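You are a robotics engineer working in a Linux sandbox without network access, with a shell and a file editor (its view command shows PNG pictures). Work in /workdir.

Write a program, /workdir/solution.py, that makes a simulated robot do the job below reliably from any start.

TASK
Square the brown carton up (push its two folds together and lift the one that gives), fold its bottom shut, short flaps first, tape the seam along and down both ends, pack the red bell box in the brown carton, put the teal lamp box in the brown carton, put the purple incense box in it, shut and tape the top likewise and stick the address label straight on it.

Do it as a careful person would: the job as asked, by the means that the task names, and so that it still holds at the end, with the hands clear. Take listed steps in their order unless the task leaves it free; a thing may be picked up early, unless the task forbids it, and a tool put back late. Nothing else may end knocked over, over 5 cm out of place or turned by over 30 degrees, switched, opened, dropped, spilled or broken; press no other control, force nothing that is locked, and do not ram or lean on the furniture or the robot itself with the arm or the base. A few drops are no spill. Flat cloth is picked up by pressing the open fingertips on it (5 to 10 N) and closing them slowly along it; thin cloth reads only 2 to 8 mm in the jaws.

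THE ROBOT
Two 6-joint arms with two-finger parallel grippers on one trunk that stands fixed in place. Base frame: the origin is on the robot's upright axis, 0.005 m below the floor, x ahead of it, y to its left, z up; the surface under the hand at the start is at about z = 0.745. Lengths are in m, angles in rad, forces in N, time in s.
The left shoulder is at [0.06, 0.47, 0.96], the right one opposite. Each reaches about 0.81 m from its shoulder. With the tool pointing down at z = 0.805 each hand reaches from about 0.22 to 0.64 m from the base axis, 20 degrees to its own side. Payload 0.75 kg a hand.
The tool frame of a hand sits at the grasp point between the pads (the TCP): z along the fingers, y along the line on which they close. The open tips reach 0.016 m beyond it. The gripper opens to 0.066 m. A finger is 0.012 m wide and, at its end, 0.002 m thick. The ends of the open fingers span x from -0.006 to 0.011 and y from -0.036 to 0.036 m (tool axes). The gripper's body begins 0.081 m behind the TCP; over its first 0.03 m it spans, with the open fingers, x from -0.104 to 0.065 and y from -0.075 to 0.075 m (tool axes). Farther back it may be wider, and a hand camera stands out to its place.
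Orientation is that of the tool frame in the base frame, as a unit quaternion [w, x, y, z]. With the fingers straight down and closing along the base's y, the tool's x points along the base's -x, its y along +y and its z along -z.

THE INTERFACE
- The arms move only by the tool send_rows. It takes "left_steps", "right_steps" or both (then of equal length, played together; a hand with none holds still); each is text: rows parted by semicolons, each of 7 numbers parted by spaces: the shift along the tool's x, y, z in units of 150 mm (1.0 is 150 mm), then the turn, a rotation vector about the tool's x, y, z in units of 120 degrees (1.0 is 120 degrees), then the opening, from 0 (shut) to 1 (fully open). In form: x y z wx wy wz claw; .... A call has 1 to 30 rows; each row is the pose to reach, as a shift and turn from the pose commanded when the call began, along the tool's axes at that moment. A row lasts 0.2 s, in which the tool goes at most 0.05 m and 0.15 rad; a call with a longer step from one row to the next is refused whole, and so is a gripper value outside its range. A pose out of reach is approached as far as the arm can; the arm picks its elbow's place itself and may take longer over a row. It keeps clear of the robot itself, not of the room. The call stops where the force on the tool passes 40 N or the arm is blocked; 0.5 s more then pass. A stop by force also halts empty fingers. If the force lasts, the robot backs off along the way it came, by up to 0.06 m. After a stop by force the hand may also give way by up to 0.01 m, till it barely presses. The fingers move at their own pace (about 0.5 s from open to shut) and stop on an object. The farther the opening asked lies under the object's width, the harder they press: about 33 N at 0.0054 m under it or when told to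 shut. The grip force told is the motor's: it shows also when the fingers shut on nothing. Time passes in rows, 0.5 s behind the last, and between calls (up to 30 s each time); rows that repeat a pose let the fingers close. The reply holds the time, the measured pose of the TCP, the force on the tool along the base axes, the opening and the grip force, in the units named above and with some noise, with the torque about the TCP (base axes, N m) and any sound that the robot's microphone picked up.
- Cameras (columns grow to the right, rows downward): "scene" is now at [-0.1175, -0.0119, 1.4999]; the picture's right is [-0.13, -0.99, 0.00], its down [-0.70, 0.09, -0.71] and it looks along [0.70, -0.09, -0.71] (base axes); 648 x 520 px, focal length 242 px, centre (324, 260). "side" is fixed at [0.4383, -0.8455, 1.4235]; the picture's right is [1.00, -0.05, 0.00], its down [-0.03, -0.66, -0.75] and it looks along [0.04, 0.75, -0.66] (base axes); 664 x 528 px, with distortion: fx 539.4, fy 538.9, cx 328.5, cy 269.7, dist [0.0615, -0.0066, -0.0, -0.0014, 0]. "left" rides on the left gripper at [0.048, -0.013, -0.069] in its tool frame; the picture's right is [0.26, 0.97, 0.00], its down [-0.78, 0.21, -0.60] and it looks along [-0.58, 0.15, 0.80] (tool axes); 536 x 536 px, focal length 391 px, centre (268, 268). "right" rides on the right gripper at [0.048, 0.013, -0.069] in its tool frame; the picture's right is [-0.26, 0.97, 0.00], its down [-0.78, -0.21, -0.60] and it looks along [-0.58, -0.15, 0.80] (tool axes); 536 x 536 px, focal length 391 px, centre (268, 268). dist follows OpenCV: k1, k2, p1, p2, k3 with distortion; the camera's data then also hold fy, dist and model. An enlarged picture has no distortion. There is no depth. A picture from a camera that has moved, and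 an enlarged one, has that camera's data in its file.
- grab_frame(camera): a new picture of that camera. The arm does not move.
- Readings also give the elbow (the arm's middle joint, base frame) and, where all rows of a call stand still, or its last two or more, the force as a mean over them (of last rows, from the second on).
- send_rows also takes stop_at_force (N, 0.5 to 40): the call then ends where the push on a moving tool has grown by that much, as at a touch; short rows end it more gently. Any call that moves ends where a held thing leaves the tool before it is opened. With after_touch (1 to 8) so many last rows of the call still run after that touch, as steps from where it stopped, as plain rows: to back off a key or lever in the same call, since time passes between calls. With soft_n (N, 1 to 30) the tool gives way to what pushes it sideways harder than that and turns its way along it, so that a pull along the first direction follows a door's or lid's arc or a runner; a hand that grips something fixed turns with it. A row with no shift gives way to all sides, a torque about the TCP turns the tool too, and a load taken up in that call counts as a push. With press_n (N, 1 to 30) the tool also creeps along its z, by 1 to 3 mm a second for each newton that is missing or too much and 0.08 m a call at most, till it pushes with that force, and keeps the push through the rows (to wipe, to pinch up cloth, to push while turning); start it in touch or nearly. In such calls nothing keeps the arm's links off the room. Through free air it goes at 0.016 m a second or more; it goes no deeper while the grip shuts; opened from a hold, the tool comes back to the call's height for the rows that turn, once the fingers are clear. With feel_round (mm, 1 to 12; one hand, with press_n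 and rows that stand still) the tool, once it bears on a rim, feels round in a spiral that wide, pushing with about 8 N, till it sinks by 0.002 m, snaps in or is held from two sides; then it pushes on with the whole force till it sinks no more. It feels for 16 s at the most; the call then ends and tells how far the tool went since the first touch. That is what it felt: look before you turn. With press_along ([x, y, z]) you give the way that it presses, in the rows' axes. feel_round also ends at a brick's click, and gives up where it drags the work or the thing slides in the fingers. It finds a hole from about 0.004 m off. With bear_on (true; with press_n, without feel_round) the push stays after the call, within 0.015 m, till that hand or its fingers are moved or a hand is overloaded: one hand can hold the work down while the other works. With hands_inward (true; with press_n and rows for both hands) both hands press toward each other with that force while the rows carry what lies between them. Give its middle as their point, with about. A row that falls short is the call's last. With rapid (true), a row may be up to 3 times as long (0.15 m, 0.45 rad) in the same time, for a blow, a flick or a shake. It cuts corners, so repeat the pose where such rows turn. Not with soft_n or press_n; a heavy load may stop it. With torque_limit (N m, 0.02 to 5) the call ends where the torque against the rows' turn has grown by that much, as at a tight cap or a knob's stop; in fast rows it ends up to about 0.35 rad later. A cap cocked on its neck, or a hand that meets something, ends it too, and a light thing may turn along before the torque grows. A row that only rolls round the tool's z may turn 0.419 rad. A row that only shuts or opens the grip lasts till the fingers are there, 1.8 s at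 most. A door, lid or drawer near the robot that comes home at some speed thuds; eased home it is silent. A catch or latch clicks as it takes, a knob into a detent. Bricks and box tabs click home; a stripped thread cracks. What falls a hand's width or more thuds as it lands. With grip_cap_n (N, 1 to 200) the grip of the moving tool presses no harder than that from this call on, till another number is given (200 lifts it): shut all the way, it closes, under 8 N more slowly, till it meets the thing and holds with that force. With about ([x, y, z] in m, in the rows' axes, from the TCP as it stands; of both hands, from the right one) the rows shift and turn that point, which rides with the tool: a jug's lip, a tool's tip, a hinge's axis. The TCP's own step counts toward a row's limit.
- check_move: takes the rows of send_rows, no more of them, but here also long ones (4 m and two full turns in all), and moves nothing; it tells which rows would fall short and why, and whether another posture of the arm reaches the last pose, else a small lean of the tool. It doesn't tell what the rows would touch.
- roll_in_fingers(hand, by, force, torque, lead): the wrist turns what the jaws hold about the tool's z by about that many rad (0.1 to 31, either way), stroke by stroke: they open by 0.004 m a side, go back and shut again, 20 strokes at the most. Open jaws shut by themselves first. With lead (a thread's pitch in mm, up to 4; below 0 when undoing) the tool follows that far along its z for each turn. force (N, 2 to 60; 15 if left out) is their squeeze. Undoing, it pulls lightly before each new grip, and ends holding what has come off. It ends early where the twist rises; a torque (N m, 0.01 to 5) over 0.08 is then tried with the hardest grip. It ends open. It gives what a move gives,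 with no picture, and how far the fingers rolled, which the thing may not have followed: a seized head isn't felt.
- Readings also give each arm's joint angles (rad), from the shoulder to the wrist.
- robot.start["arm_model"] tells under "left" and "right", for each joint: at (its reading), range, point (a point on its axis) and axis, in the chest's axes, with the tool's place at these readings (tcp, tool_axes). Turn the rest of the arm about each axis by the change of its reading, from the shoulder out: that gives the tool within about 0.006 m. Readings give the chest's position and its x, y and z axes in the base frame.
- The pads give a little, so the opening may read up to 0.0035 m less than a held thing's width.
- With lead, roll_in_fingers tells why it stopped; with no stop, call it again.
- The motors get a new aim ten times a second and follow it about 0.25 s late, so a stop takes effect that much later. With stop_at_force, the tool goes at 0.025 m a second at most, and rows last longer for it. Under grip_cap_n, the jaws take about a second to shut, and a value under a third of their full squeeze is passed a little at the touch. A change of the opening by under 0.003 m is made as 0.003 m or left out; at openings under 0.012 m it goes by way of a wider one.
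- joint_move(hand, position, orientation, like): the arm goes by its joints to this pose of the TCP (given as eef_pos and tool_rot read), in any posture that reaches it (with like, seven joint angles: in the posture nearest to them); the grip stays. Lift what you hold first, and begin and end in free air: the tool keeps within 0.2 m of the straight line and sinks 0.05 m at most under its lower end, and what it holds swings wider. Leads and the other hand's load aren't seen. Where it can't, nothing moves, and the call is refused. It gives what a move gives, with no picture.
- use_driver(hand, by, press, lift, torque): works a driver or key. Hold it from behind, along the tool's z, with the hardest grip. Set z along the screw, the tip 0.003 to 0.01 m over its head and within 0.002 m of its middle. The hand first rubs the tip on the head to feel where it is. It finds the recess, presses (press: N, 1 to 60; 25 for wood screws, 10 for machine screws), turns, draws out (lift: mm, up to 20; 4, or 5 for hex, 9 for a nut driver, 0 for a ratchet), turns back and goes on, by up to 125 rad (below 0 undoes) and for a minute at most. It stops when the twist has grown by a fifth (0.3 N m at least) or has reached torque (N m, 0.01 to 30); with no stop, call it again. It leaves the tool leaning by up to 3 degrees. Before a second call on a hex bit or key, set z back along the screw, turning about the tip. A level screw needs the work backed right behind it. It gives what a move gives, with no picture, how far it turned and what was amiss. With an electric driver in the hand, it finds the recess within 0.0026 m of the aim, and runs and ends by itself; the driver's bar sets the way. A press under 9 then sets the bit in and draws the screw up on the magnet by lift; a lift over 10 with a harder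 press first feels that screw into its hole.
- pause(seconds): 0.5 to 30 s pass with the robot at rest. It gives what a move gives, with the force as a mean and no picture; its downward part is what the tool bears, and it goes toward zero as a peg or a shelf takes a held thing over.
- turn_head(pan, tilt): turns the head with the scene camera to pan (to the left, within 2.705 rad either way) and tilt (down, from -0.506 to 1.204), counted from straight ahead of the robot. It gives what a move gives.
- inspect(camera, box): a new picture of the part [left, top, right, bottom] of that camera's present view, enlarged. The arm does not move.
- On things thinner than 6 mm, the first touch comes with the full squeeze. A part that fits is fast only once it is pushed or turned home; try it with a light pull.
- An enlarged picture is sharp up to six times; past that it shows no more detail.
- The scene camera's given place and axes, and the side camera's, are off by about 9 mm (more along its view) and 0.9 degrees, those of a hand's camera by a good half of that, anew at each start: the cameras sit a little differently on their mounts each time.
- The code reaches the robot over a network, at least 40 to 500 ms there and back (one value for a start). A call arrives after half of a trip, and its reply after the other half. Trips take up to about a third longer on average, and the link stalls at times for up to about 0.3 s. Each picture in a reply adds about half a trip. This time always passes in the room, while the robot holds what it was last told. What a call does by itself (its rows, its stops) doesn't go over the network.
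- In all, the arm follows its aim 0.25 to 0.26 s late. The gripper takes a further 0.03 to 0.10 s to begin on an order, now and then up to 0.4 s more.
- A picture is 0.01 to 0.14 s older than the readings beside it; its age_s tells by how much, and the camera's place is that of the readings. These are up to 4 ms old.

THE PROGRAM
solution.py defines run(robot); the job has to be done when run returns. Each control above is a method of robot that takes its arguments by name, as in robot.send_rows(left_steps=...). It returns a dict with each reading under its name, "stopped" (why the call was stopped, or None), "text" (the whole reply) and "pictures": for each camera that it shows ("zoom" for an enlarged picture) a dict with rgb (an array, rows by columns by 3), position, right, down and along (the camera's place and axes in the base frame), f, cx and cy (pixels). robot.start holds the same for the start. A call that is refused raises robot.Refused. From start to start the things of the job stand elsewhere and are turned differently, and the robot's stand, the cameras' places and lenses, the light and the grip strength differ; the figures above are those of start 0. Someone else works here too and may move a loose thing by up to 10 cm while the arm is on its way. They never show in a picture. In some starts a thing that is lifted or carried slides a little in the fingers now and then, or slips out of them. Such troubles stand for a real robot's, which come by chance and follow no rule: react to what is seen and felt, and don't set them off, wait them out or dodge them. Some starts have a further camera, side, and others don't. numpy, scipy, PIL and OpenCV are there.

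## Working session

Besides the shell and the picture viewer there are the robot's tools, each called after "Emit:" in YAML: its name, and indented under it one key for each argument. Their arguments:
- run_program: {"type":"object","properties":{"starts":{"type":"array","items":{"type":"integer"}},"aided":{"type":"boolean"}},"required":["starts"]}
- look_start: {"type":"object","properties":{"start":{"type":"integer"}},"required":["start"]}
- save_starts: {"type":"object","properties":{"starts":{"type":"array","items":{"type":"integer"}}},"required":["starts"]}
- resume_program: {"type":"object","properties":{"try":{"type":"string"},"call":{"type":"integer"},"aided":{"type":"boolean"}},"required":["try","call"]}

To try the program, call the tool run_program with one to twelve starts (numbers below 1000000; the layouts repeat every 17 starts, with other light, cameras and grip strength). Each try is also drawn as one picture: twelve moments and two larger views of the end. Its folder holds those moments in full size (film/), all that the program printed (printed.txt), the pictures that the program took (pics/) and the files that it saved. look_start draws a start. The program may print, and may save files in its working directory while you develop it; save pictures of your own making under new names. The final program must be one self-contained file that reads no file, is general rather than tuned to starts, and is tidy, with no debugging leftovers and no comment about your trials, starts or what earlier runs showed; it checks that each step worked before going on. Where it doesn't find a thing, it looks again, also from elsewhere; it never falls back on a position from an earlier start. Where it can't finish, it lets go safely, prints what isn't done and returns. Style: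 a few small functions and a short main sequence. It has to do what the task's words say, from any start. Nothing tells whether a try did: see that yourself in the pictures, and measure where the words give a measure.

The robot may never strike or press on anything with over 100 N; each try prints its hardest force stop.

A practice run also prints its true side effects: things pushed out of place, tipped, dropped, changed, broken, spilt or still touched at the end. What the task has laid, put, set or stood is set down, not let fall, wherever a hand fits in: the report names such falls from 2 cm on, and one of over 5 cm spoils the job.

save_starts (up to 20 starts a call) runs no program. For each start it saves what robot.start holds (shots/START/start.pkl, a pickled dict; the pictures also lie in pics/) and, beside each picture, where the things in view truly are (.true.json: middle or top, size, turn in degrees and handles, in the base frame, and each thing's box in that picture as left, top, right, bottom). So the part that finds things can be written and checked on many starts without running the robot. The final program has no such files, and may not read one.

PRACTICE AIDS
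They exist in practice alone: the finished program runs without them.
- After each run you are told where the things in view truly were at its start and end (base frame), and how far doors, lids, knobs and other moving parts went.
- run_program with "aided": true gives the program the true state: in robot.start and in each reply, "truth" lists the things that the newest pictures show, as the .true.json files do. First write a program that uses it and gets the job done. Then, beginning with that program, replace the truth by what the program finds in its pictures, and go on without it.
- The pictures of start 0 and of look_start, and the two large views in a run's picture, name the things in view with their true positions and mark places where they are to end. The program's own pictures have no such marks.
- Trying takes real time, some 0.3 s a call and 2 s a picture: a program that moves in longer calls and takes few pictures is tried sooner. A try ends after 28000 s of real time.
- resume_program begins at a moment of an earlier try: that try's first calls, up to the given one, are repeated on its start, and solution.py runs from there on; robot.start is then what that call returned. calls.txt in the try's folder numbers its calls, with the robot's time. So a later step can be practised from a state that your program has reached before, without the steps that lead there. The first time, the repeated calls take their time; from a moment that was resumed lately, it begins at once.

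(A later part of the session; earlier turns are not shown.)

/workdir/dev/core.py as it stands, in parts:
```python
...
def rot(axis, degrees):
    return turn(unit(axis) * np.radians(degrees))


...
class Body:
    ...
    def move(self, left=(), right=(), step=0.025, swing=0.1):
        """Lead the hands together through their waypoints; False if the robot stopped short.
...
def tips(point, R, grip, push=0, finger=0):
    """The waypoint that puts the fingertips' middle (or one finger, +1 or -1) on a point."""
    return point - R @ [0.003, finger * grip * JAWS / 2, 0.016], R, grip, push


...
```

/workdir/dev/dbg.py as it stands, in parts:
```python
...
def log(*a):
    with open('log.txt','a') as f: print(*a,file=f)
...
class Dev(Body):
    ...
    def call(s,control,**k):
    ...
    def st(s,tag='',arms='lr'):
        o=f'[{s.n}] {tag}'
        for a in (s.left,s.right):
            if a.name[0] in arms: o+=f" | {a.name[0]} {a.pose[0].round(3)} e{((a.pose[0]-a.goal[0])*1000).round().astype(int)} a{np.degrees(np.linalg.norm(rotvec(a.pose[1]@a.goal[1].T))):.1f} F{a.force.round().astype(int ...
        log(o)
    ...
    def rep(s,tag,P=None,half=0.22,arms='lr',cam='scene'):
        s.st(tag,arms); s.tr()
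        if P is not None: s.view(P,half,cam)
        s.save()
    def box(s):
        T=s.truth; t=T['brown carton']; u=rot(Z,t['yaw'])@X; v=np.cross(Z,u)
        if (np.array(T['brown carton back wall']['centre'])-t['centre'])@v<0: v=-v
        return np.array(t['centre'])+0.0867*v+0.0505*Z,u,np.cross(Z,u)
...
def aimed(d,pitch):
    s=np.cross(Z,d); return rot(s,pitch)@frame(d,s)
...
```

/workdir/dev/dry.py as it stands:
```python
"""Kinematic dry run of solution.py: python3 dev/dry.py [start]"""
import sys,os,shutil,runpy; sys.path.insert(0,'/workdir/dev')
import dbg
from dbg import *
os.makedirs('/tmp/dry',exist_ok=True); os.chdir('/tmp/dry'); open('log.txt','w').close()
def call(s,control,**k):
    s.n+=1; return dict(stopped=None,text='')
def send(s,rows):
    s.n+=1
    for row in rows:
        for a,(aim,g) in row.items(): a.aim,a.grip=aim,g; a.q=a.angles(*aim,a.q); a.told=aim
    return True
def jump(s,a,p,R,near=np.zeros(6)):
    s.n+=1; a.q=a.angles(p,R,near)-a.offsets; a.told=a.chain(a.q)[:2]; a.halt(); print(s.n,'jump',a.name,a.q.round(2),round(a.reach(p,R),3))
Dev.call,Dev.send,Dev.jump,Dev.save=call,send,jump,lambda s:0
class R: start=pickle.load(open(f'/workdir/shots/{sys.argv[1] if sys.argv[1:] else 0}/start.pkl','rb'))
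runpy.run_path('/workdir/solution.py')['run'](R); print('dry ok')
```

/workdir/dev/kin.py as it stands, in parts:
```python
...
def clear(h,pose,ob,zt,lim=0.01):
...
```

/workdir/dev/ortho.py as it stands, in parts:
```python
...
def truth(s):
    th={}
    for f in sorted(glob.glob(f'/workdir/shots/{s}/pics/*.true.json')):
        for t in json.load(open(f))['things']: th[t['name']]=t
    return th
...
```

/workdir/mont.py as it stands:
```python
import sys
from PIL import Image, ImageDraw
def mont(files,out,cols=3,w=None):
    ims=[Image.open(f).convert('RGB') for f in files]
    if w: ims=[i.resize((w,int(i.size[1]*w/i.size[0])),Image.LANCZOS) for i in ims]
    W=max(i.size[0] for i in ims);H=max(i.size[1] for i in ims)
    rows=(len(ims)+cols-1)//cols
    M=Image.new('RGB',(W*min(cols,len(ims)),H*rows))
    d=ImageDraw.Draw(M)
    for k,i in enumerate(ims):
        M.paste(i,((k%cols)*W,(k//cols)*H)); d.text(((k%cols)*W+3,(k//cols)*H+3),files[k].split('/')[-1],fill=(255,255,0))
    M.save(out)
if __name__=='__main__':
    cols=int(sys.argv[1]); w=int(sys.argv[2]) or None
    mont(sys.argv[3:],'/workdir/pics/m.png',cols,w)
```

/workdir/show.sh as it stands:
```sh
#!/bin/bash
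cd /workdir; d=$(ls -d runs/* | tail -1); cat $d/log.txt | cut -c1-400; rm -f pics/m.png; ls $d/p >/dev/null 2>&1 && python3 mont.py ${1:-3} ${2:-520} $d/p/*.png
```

```bash
cd /workdir && ./show.sh 4 440
```

```text
      gun h[ 0.379 -0.586  0.883] c-h[ 82.  28. -39.] yaw8.0 tilt25 foot0.753 | tool: h[-18.   1.  -9.] c-h[ 84. -17.  40.]
      gun h[ 0.374 -0.587  0.791] c-h[90. 30. -2.] yaw8.0 tilt1 foot0.756 | tool: h[-25.   1.   3.] c-h[ 93. -18.   3.]
      gun h[ 0.374 -0.591  0.786] c-h[89. 31.  0.] yaw9.0 tilt0 foot0.757 | tool: h[-25.   6.   7.] c-h[ 92. -19.   1.]
      gun h[ 0.374 -0.591  0.786] c-h[89. 31.  0.] yaw9.0 tilt0 foot0.757 | tool: h[-23.   8. 203.] c-h[ 92. -19.   0.]
enter right 2.907235704401534 [ 0.577   0.7761  0.6152  0.0431  1.5453 -0.2051]
[208] yawed | l [ 0.392 -0.145  1.03 ] e[ 1 -1  1] a0.0 F[ 0  0 -8] w0.0 r0.56 | r [ 0.539 -0.214  0.992] e[ 1 -1  1] a0.2 F[-2  0 -8] w0.0 r0.55
      carton [0.308, -0.228, 0.881] yaw-56.0 tilt90 bbf=90 fbf=90 lbf=90 ltf=1 lw=88 rbf=96 rw=88 
enter left 0.758597988579987 [-1.2433  0.1803  1.9121 -1.2875 -0.2507  1.1643]
[(inf, array([0.0107, 0.5932, 1.1657, 0.8288, 1.9216, 1.0622])), (np.float64(2.0826693930745206), array([0.0107, 0.5932, 1.1657, 0.8288, 1.9216, 1.0622]))]
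enter right 2.0826693930745206 [0.0107 0.5932 1.1657 0.8288 1.9216 1.0622]
[212] near | l [ 0.294 -0.051  0.869] e[ 1 -1 -1] a0.4 F[-5  9  6] w0.0 r0.39 | r [ 0.466 -0.311  0.867] e[-2  0  0] a0.5 F[ 3 -1  5] w65.9 r0.50
      carton [0.308, -0.228, 0.881] yaw-56.0 tilt90 bbf=90 fbf=90 lbf=90 ltf=1 lw=88 rbf=96 rw=88 
[214] clamp | l [ 0.303 -0.065  0.868] e[ 0  1 -2] a0.6 F[-16  27   5] w0.0 r0.41 | r [ 0.459 -0.297  0.87 ] e[ 2 -3  2] a0.8 F[ 27 -12  -5] w65.9 r0.49
      carton [0.311, -0.229, 0.881] yaw-54.0 tilt90 bbf=90 fbf=90 ftf=1 lbf=90 ltf=1 lw=88 rbf=96 rw=88 
[216] lift | l [ 0.303 -0.066  0.947] e[-1  0 -4] a0.3 F[-11  18  -9] w0.0 r0.42 | r [ 0.457 -0.298  0.947] e[ 0 -4  0] a0.8 F[ 11 -15  -8] w65.9 r0.50
      carton [0.31, -0.23, 0.895] yaw-54.0 tilt90 bbf=90 fbf=90 ftf=1 lbf=90 ltf=1 lw=88 rbf=96 rw=88 
[218] roll | l [ 0.307 -0.065  0.95 ] e[ 4  1 -1] a0.4 F[-8 13 -7] w0.0 r0.42 | r [ 0.459 -0.299  0.956] e[ 3 -3 14] a1.4 F[  0 -14  16] w64.0 r0.46
      carton [0.32, -0.225, 0.887] yaw-51.0 tilt89 bbf=90 fbf=90 ftf=11 lbf=90 ltf=1 lw=88 rbf=96 rw=88 
[220] roll | l [ 0.305 -0.068  0.959] e[ 2 -1  9] a1.0 F[-9 12 -6] w0.0 r0.42 | r [ 0.463 -0.292  0.944] e[ 1 -1  0] a0.5 F[-10 -12   4] w65.9 r0.54
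      carton [0.335, -0.225, 0.893] yaw-43.0 tilt90 bbf=90 fbf=90 ftf=-2 lbf=90 ltf=1 lw=88 rbf=96 rw=88 
[222] roll | l [ 0.309 -0.068  0.963] e[ 5 -2 13] a1.3 F[-2  1 -5] w0.0 r0.42 | r [ 0.448 -0.277  0.954] e[-8 16  2] a2.2 F[17  2 -4] w65.9 r0.50
      carton [0.33, -0.211, 0.881] yaw-42.0 tilt90 bbf=90 fbf=90 ftf=-1 lbf=90 ltf=1 lw=88 rbf=95 rw=88 
[224] send_rows: stopped in row 8 (right hand): the force on the tool passed its limit at 40 N (the readings are from after the stop); the commanded pose is now the measured one []
[224] down | l [ 0.319 -0.072  0.948] e[0 0 0] a0.0 F[ 2 -3 -2] w0.0 r0.42 | r [ 0.449 -0.272  0.949] e[0 0 0] a0.0 F[-6 -1  1] w65.9 r0.50
      carton [0.334, -0.207, 0.881] yaw-42.0 tilt90 bbf=90 btf=5 fbf=90 lbf=90 ltf=1 lw=88 rbf=95 rw=88 
[226] send_rows: stopped in row 9 (right hand): the force on the tool passed its limit at 40 N (the readings are from after the stop); the commanded pose is now the measured one []
[226] free | l [ 0.316 -0.075  0.948] e[0 0 0] a0.0 F[0 1 0] w0.0 r0.42 | r [ 0.456 -0.273  0.947] e[0 0 0] a0.0 F[1 0 3] w65.9 r0.50
      carton [0.33, -0.21, 0.881] yaw-42.0 tilt90 bbf=90 btf=2 fbf=90 lbf=90 ltf=1 lw=88 rbf=104 rw=88 
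```

View /workdir/pics/m.png

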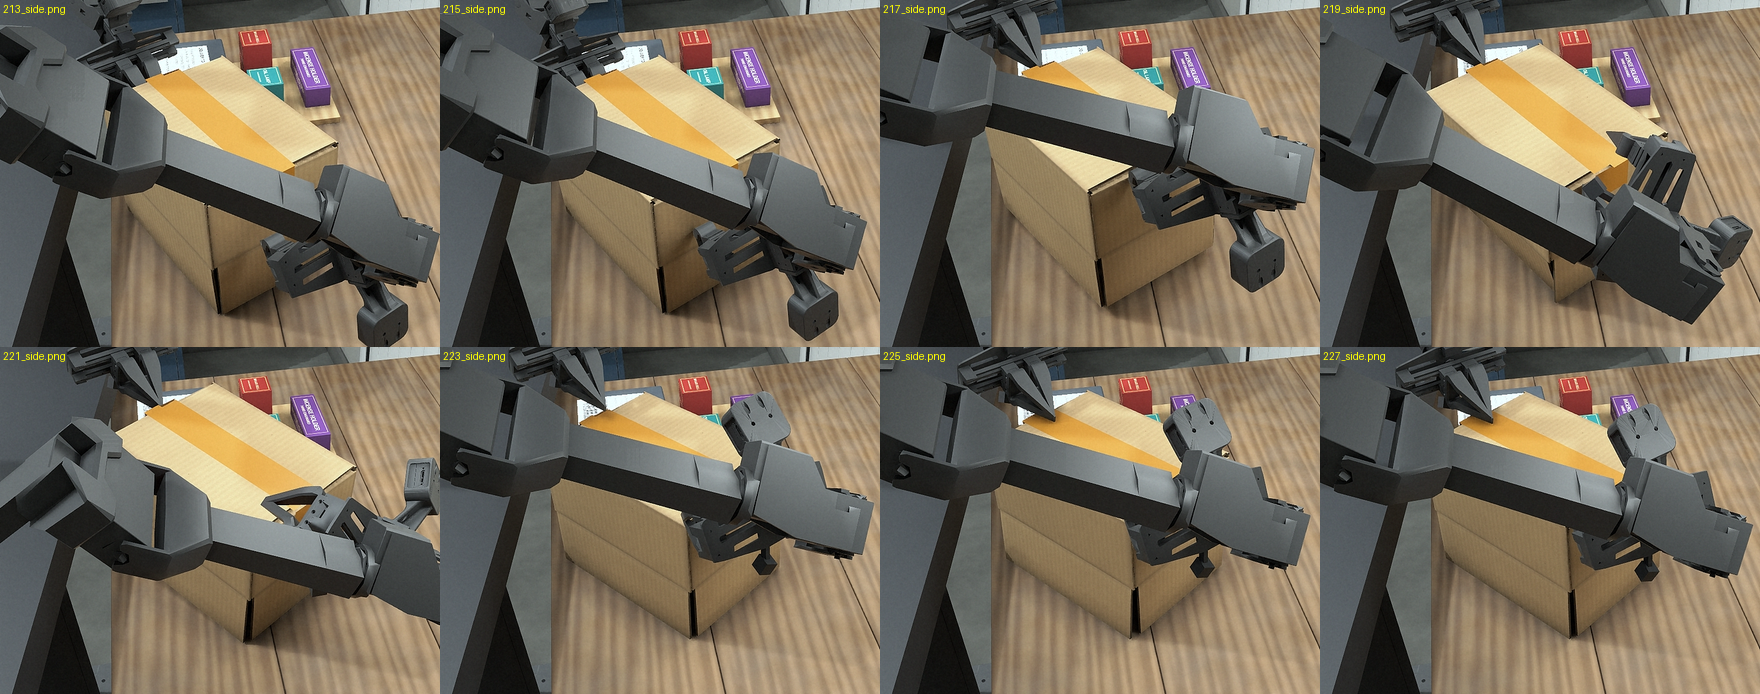

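```bash
cd /workdir
cat > solution.py <<'EOF'
import sys; sys.path.insert(0,'/workdir/dev')
from dbg import *
def run(robot):
    b=Dev(robot,('051_start0',212)); l,r=b.left,b.right
    C,u,v=b.box(); C[2]=0.861
    E=C+0.1233*u; F=C-0.1233*u
    for pl,pr,f in ((25,-34,14),(12,-15,22)):
        RL=aimed(u,pl); RR=rot(u,180)@aimed(-u,pr)
        b.move(left=[tips(F-0.01*u,RL,0),tips(F,RL,0),tips(F,RL,0,f*u)],right=[tips(E+0.01*u,RR,1),tips(E,RR,1),tips(E,RR,1,-f*u)],step=0.005); b.rep('clamp')
        for z in (0.01,0.02,0.03):
            b.move(left=[tips(F+z*Z,RL,0,f*u)],right=[tips(E+z*Z,RR,1,-f*u)],step=0.005); b.rep('lift')
        b.call('pause',seconds=3); b.rep('wait')
        b.move(left=[tips(F,RL,0,f*u),tips(F-0.01*u,RL,0)],right=[tips(E,RR,1,-f*u),tips(E+0.01*u,RR,1)],step=0.005)
EOF
python3 dev/dry.py
```

```text
dry ok
```

Emit:
resume_program:
  try: "051_start0"
  call: 212
  aided: true

```text
start 0: the program ran to its end; ended at 542 s after 12 calls; force stops 1, the hardest at 40 N; side effects: none; picture: runs/052_start0/film.png
truly, at the start (base frame, m): brown carton middle [0.411, -0.132, 0.747], turned -82.0 degrees; red bell box middle [0.431, 0.189, 0.794], turned -82.0 degrees; brown carton inside top [0.367, -0.138, 0.833], turned -82.0 degrees; teal lamp box middle [0.445, 0.09, 0.787], turned -82.0 degrees; purple incense box middle [0.522, 0.151, 0.775], turned -82.0 degrees; address label middle [0.3, 0.12, 0.832], turned -82.0 degrees; label feeder middle [0.325, 0.124, 0.794], turned -82.0 degrees; order board middle [0.394, 0.133, 0.751], turned -82.0 degrees; brown carton back bottom flap middle [0.342, -0.313, 0.756], turned to 0.0 degrees (shut 90.0, open 0.0); brown carton front bottom flap middle [0.318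, -0.145, 0.747], turned to 0.0 degrees (shut 90.0, open 0.0); brown carton back wall middle [0.435, -0.3, 0.756], turned to 178.0 degrees (shut 90.0, open 0.0); brown carton left bottom flap middle [0.317, -0.11, 0.753], turned to 0.0 degrees (shut 90.0, open 0.0); brown carton left wall middle [0.406, -0.097, 0.753], turned to 2.0 degrees (shut 90.0, open 0.0); brown carton right bottom flap middle [0.351, -0.348, 0.75], turned to -0.0 degrees (shut 90.0, open 0.0); brown carton right wall middle [0.44, -0.335, 0.75], turned to 2.0 degrees (shut 90.0, open 0.0); brown carton left top flap middle [0.495, -0.085, 0.753], turned to 0.0 degrees (shut 90.0, open 0.0)
truly, at the end (base frame, m): brown carton middle [0.31, -0.227, 0.881], turned -52.0 degrees; red bell box middle [0.431, 0.189, 0.794], turned -82.0 degrees; brown carton inside top [0.379, -0.174, 0.926], turned -52.0 degrees; teal lamp box middle [0.445, 0.09, 0.787], turned -82.0 degrees; purple incense box middle [0.522, 0.152, 0.775], turned -82.0 degrees; address label middle [0.3, 0.12, 0.832], turned -82.0 degrees; brown carton left wall middle [0.307, -0.08, 0.881], turned to 87.7 degrees (shut 90.0, open 0.0); brown carton right wall middle [0.455, -0.273, 0.881], turned to 87.7 degrees (shut 90.0, open 0.0); brown carton left bottom flap middle [0.332, -0.115, 0.928], turned to 90.0 degrees (shut 90.0, open 0.0); brown carton right top flap middle [0.455, -0.273, 0.791], turned to -0.0 degrees (shut 90.0, open 0.0); brown carton right bottom flap middle [0.43, -0.238, 0.924], turned to 95.7 degrees (shut 90.0, open 0.0); brown carton left top flap middle [0.307, -0.081, 0.791], turned to 1.3 degrees (shut 90.0, open 0.0); brown carton front bottom flap middle [0.344, -0.2, 0.932], turned to 90.1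 degrees (shut 90.0, open 0.0); brown carton back bottom flap middle [0.417, -0.152, 0.932], turned to 90.2 degrees (shut 90.0, open 0.0); brown carton back wall middle [0.452, -0.126, 0.881], turned to 92.3 degrees (shut 90.0, open 0.0); brown carton back top flap middle [0.452, -0.126, 0.787], turned to -0.1 degrees (shut 90.0, open 0.0)
truly, parts that move: brown carton back bottom flap turns from 90 (shut) to 0 (open) degrees: 0 at the start, 0 to 90.3 on the way, 90.2 at the end; brown carton front bottom flap turns from 90 (shut) to 0 (open) degrees: 0 at the start, 0 to 90.2 on the way, 90.1 at the end; brown carton back wall turns from 90 (shut) to 0 (open) degrees: 178 at the start, 92.2 to 178 on the way, 92.3 at the end; brown carton left bottom flap turns from 90 (shut) to 0 (open) degrees: 0 at the start, 0 to 90 on the way, 90 at the end; brown carton left wall turns from 90 (shut) to 0 (open) degrees: 2 at the start, 2 to 87.8 on the way, 87.7 at the end; brown carton right bottom flap turns from 90 (shut) to 0 (open) degrees: -0 at the start, -0 to 95.7 on the way, 95.7 at the end; brown carton right wall turns from 90 (shut) to 0 (open) degrees: 2 at the start, 2 to 87.8 on the way, 87.7 at the end; brown carton left top flap turns from 90 (shut) to 0 (open) degrees: 0 at the start, 0 to 1.3 on the way, 1.3 at the end
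```

```bash
cd /workdir && ./show.sh 4 440 | sed 's/bbf.*//'
```

```text
[213] clamp | l [ 0.303 -0.065  0.868] e[-1  1 -3] a0.6 F[-16  26   4] w0.0 r0.41 | r [ 0.459 -0.297  0.869] e[ 2 -3  2] a0.7 F[ 26 -14  -7] w65.9 r0.49
      carton [0.311, -0.229, 0.881] yaw-53.0 tilt90 
[214] lift | l [ 0.302 -0.067  0.878] e[-1  0 -2] a0.8 F[-12  18  -9] w0.0 r0.41 | r [ 0.459 -0.298  0.879] e[ 2 -4  1] a0.6 F[ 13 -16  -6] w65.9 r0.49
      carton [0.311, -0.23, 0.881] yaw-54.0 tilt90 
[215] lift | l [ 0.304 -0.066  0.89 ] e[ 0  0 -1] a0.3 F[-11  17  -9] w0.0 r0.41 | r [ 0.459 -0.298  0.888] e[ 2 -4  1] a0.7 F[ 11 -16  -6] w65.9 r0.49
      carton [0.311, -0.23, 0.881] yaw-54.0 tilt90 
[216] lift | l [ 0.303 -0.066  0.898] e[ 0  0 -3] a0.3 F[-12  19  -9] w0.0 r0.41 | r [ 0.459 -0.298  0.898] e[ 2 -4  1] a0.7 F[  9 -16  -6] w65.9 r0.49
      carton [0.311, -0.23, 0.881] yaw-54.0 tilt90 
[217] wait | l [ 0.303 -0.066  0.898] e[ 0  0 -3] a0.3 F[-12  19  -9] w0.0 r0.41 | r [ 0.459 -0.298  0.898] e[ 2 -4  1] a0.7 F[ 10 -15  -7] w65.9 r0.49
      carton [0.311, -0.23, 0.881] yaw-54.0 tilt90 
[219] send_rows: stopped in row 7 (left hand): the force on the tool passed its limit at 40 N (the readings are from after the stop); the commanded pose is now the measured one []
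[219] clamp | l [ 0.301 -0.066  0.868] e[0 0 0] a0.0 F[1 1 2] w0.4 r0.40 | r [ 0.458 -0.298  0.864] e[0 0 0] a0.0 F[-10  -2   1] w65.9 r0.51
      carton [0.31, -0.231, 0.881] yaw-53.0 tilt90 
[220] lift | l [ 0.305 -0.065  0.888] e[ 3 -1 11] a1.3 F[ -8  12 -11] w0.0 r0.40 | r [ 0.461 -0.298  0.881] e[ 3 -3  9] a1.7 F[ 23 -22  -8] w65.9 r0.51
      carton [0.312, -0.231, 0.9] yaw-53.0 tilt90 
[221] lift | l [ 0.306 -0.067  0.899] e[ 3 -2 12] a1.3 F[-10  12 -11] w0.0 r0.40 | r [ 0.46  -0.299  0.889] e[ 2 -4  6] a1.5 F[ 19 -24  -9] w65.9 r0.51
      carton [0.312, -0.232, 0.909] yaw-53.0 tilt90 
[222] lift | l [ 0.306 -0.067  0.913] e[ 3 -3 16] a1.9 F[-10  10  -9] w0.0 r0.40 | r [ 0.46  -0.3    0.897] e[ 3 -5  5] a1.2 F[ 24 -22  -8] w65.9 r0.51
      carton [0.313, -0.233, 0.921] yaw-53.0 tilt90 
[223] wait | l [ 0.306 -0.067  0.913] e[ 3 -3 16] a1.9 F[-9 12 -9] w0.0 r0.40 | r [ 0.46  -0.3    0.897] e[ 2 -5  5] a1.0 F[ 24 -23  -9] w65.9 r0.51
      carton [0.313, -0.233, 0.921] yaw-53.0 tilt90 
```

```bash
cd /workdir && cat > solution.py <<'EOF'
import sys; sys.path.insert(0,'/workdir/dev')
from dbg import *
def run(robot):
    b=Dev(robot,('051_start0',212)); l,r=b.left,b.right
    for pl,pr,f in ((12,-15,10),(12,-15,14),(20,-22,14),(28,-15,14),(12,-30,14),(25,-30,18)):
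        C,u,v=b.box(); C[2]=0.861; u=rot(Z,-2.3)@u
        E=C+0.1233*u; F=C-0.1233*u
        RL=aimed(u,pl); RR=rot(u,180)@aimed(-u,pr)
        b.move(left=[tips(F-0.01*u,RL,0),tips(F,RL,0),tips(F,RL,0,f*u)],right=[tips(E+0.01*u,RR,1),tips(E,RR,1),tips(E,RR,1,-f*u)],step=0.005)
        b.move(left=[tips(F+.03*Z,RL,0,f*u)],right=[tips(E+.03*Z,RR,1,-f*u)],step=0.005); b.st(f'lift {pl} {pr} {f}')
        log('      ',[b.truth['brown carton '+n+' wall']['centre'] for n in ('left','right')])
        b.move(left=[tips(F,RL,0,f*u),tips(F-0.01*u,RL,0)],right=[tips(E,RR,1,-f*u),tips(E+0.01*u,RR,1)],step=0.005)
EOF
python3 dev/dry.py
```

```text
dry ok
```

Emit:
resume_program:
  try: "051_start0"
  call: 212
  aided: true

```text
start 0: the program ran to its end; ended at 557 s after 18 calls; force stops 0; side effects: none; picture: runs/053_start0/film.png
truly, at the start (base frame, m): brown carton middle [0.411, -0.132, 0.747], turned -82.0 degrees; red bell box middle [0.431, 0.189, 0.794], turned -82.0 degrees; brown carton inside top [0.367, -0.138, 0.833], turned -82.0 degrees; teal lamp box middle [0.445, 0.09, 0.787], turned -82.0 degrees; purple incense box middle [0.522, 0.151, 0.775], turned -82.0 degrees; address label middle [0.3, 0.12, 0.832], turned -82.0 degrees; label feeder middle [0.325, 0.124, 0.794], turned -82.0 degrees; order board middle [0.394, 0.133, 0.751], turned -82.0 degrees; brown carton back bottom flap middle [0.342, -0.313, 0.756], turned to 0.0 degrees (shut 90.0, open 0.0); brown carton front bottom flap middle [0.318, -0.145, 0.747], turned to 0.0 degrees (shut 90.0, open 0.0); brown carton back wall middle [0.435, -0.3, 0.756], turned to 178.0 degrees (shut 90.0, open 0.0); brown carton left bottom flap middle [0.317, -0.11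, 0.753], turned to 0.0 degrees (shut 90.0, open 0.0); brown carton left wall middle [0.406, -0.097, 0.753], turned to 2.0 degrees (shut 90.0, open 0.0); brown carton right bottom flap middle [0.351, -0.348, 0.75], turned to -0.0 degrees (shut 90.0, open 0.0); brown carton right wall middle [0.44, -0.335, 0.75], turned to 2.0 degrees (shut 90.0, open 0.0); brown carton left top flap middle [0.495, -0.085, 0.753], turned to 0.0 degrees (shut 90.0, open 0.0)
truly, at the end (base frame, m): brown carton middle [0.302, -0.217, 0.881], turned -51.0 degrees; red bell box middle [0.431, 0.189, 0.794], turned -82.0 degrees; brown carton inside top [0.37, -0.163, 0.926], turned -51.0 degrees; teal lamp box middle [0.445, 0.09, 0.787], turned -82.0 degrees; purple incense box middle [0.522, 0.152, 0.775], turned -82.0 degrees; address label middle [0.3, 0.12, 0.832], turned -82.0 degrees; brown carton left wall middle [0.296, -0.07, 0.881], turned to 87.7 degrees (shut 90.0, open 0.0); brown carton right wall middle [0.448, -0.26, 0.881], turned to 87.7 degrees (shut 90.0, open 0.0); brown carton right top flap middle [0.448, -0.261, 0.791], turned to -0.0 degrees (shut 90.0, open 0.0); brown carton left top flap middle [0.296, -0.071, 0.791], turned to 1.3 degrees (shut 90.0, open 0.0); brown carton left bottom flap middle [0.321, -0.105, 0.928], turned to 89.9 degrees (shut 90.0, open 0.0); brown carton right bottom flap middle [0.422, -0.226, 0.924], turned to 95.6 degrees (shut 90.0, open 0.0); brown carton front bottom flap middle [0.336, -0.19, 0.932], turned to 90.0 degrees (shut 90.0, open 0.0); brown carton back bottom flap middle [0.408, -0.141, 0.932], turned to 90.2 degrees (shut 90.0, open 0.0); brown carton back wall middle [0.441, -0.114, 0.881], turned to 92.3 degrees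 (shut 90.0, open 0.0); brown carton front top flap middle [0.302, -0.217, 0.787], turned to -0.1 degrees (shut 90.0, open 0.0)
truly, parts that move: brown carton back bottom flap turns from 90 (shut) to 0 (open) degrees: 0 at the start, 0 to 90.3 on the way, 90.2 at the end; brown carton front bottom flap turns from 90 (shut) to 0 (open) degrees: 0 at the start, 0 to 90.1 on the way, 90 at the end; brown carton back wall turns from 90 (shut) to 0 (open) degrees: 178 at the start, 92.2 to 178 on the way, 92.3 at the end; brown carton left bottom flap turns from 90 (shut) to 0 (open) degrees: 0 at the start, 0 to 90 on the way, 89.9 at the end; brown carton left wall turns from 90 (shut) to 0 (open) degrees: 2 at the start, 2 to 87.8 on the way, 87.7 at the end; brown carton right bottom flap turns from 90 (shut) to 0 (open) degrees: -0 at the start, -0 to 95.7 on the way, 95.6 at the end; brown carton right wall turns from 90 (shut) to 0 (open) degrees: 2 at the start, 2 to 87.8 on the way, 87.7 at the end; brown carton left top flap turns from 90 (shut) to 0 (open) degrees: 0 at the start, 0 to 1.3 on the way, 1.3 at the end
```

```bash
cd /workdir && ./show.sh 4 440 | sed 's/bbf.*//'
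```

```text
[214] lift 12 -15 10 | l [ 0.309 -0.061  0.898] e[2 1 0] a0.4 F[  0  -2 -11] w0.0 r0.39 | r [ 0.454 -0.3    0.891] e[ 1 -2 -2] a0.5 F[ 16 -10  -8] w65.9 r0.49
       [[0.314, -0.08, 0.911], [0.451, -0.282, 0.908]]
[217] lift 12 -15 14 | l [ 0.303 -0.061  0.897] e[-1 -1  0] a0.2 F[ -3   1 -11] w0.0 r0.39 | r [ 0.456 -0.295  0.894] e[ 1 -1  2] a0.3 F[ 24 -13  -8] w65.9 r0.50
       [[0.31, -0.078, 0.91], [0.45, -0.278, 0.913]]
[220] lift 20 -22 14 | l [ 0.304 -0.057  0.897] e[ 2  2 -2] a0.6 F[ -8  12 -10] w0.0 r0.40 | r [ 0.452 -0.293  0.893] e[ 1 -2 -1] a0.4 F[ 23 -12  -6] w65.9 r0.49
       [[0.308, -0.075, 0.881], [0.448, -0.274, 0.881]]
[223] lift 28 -15 14 | l [ 0.3   -0.056  0.899] e[ 1  1 -2] a0.4 F[-10  14  -9] w0.0 r0.41 | r [ 0.453 -0.29   0.892] e[ 0 -2  0] a0.6 F[ 23 -14  -9] w65.9 r0.50
       [[0.303, -0.075, 0.895], [0.446, -0.273, 0.908]]
[226] lift 12 -30 14 | l [ 0.293 -0.057  0.898] e[0 0 1] a0.2 F[ -4   0 -12] w0.0 r0.39 | r [ 0.452 -0.288  0.896] e[ 1 -3 -1] a0.5 F[ 12 -12  -8] w65.9 r0.49
       [[0.3, -0.076, 0.912], [0.446, -0.27, 0.901]]
[229] lift 25 -30 18 | l [ 0.29  -0.056  0.9  ] e[ 0 -1  0] a0.3 F[-14  19  -9] w0.0 r0.40 | r [ 0.454 -0.283  0.896] e[ 2 -3  0] a0.4 F[ 10 -17  -8] w65.9 r0.50
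       [[0.298, -0.072, 0.881], [0.449, -0.264, 0.881]]
```

```bash
cd /workdir; ls; ls runs | tail -20
```

```text
dev
mont.py
pics
runs
shots
show.sh
solution.py
start0
034_start0
035_start0
036_start0
037_start0
038_start0
039_start0
040_start0
041_start0
042_start0
043_start0
044_start0
045_start0
046_start0
047_start0
048_start0
049_start0
050_start0
051_start0
052_start0
053_start0
```

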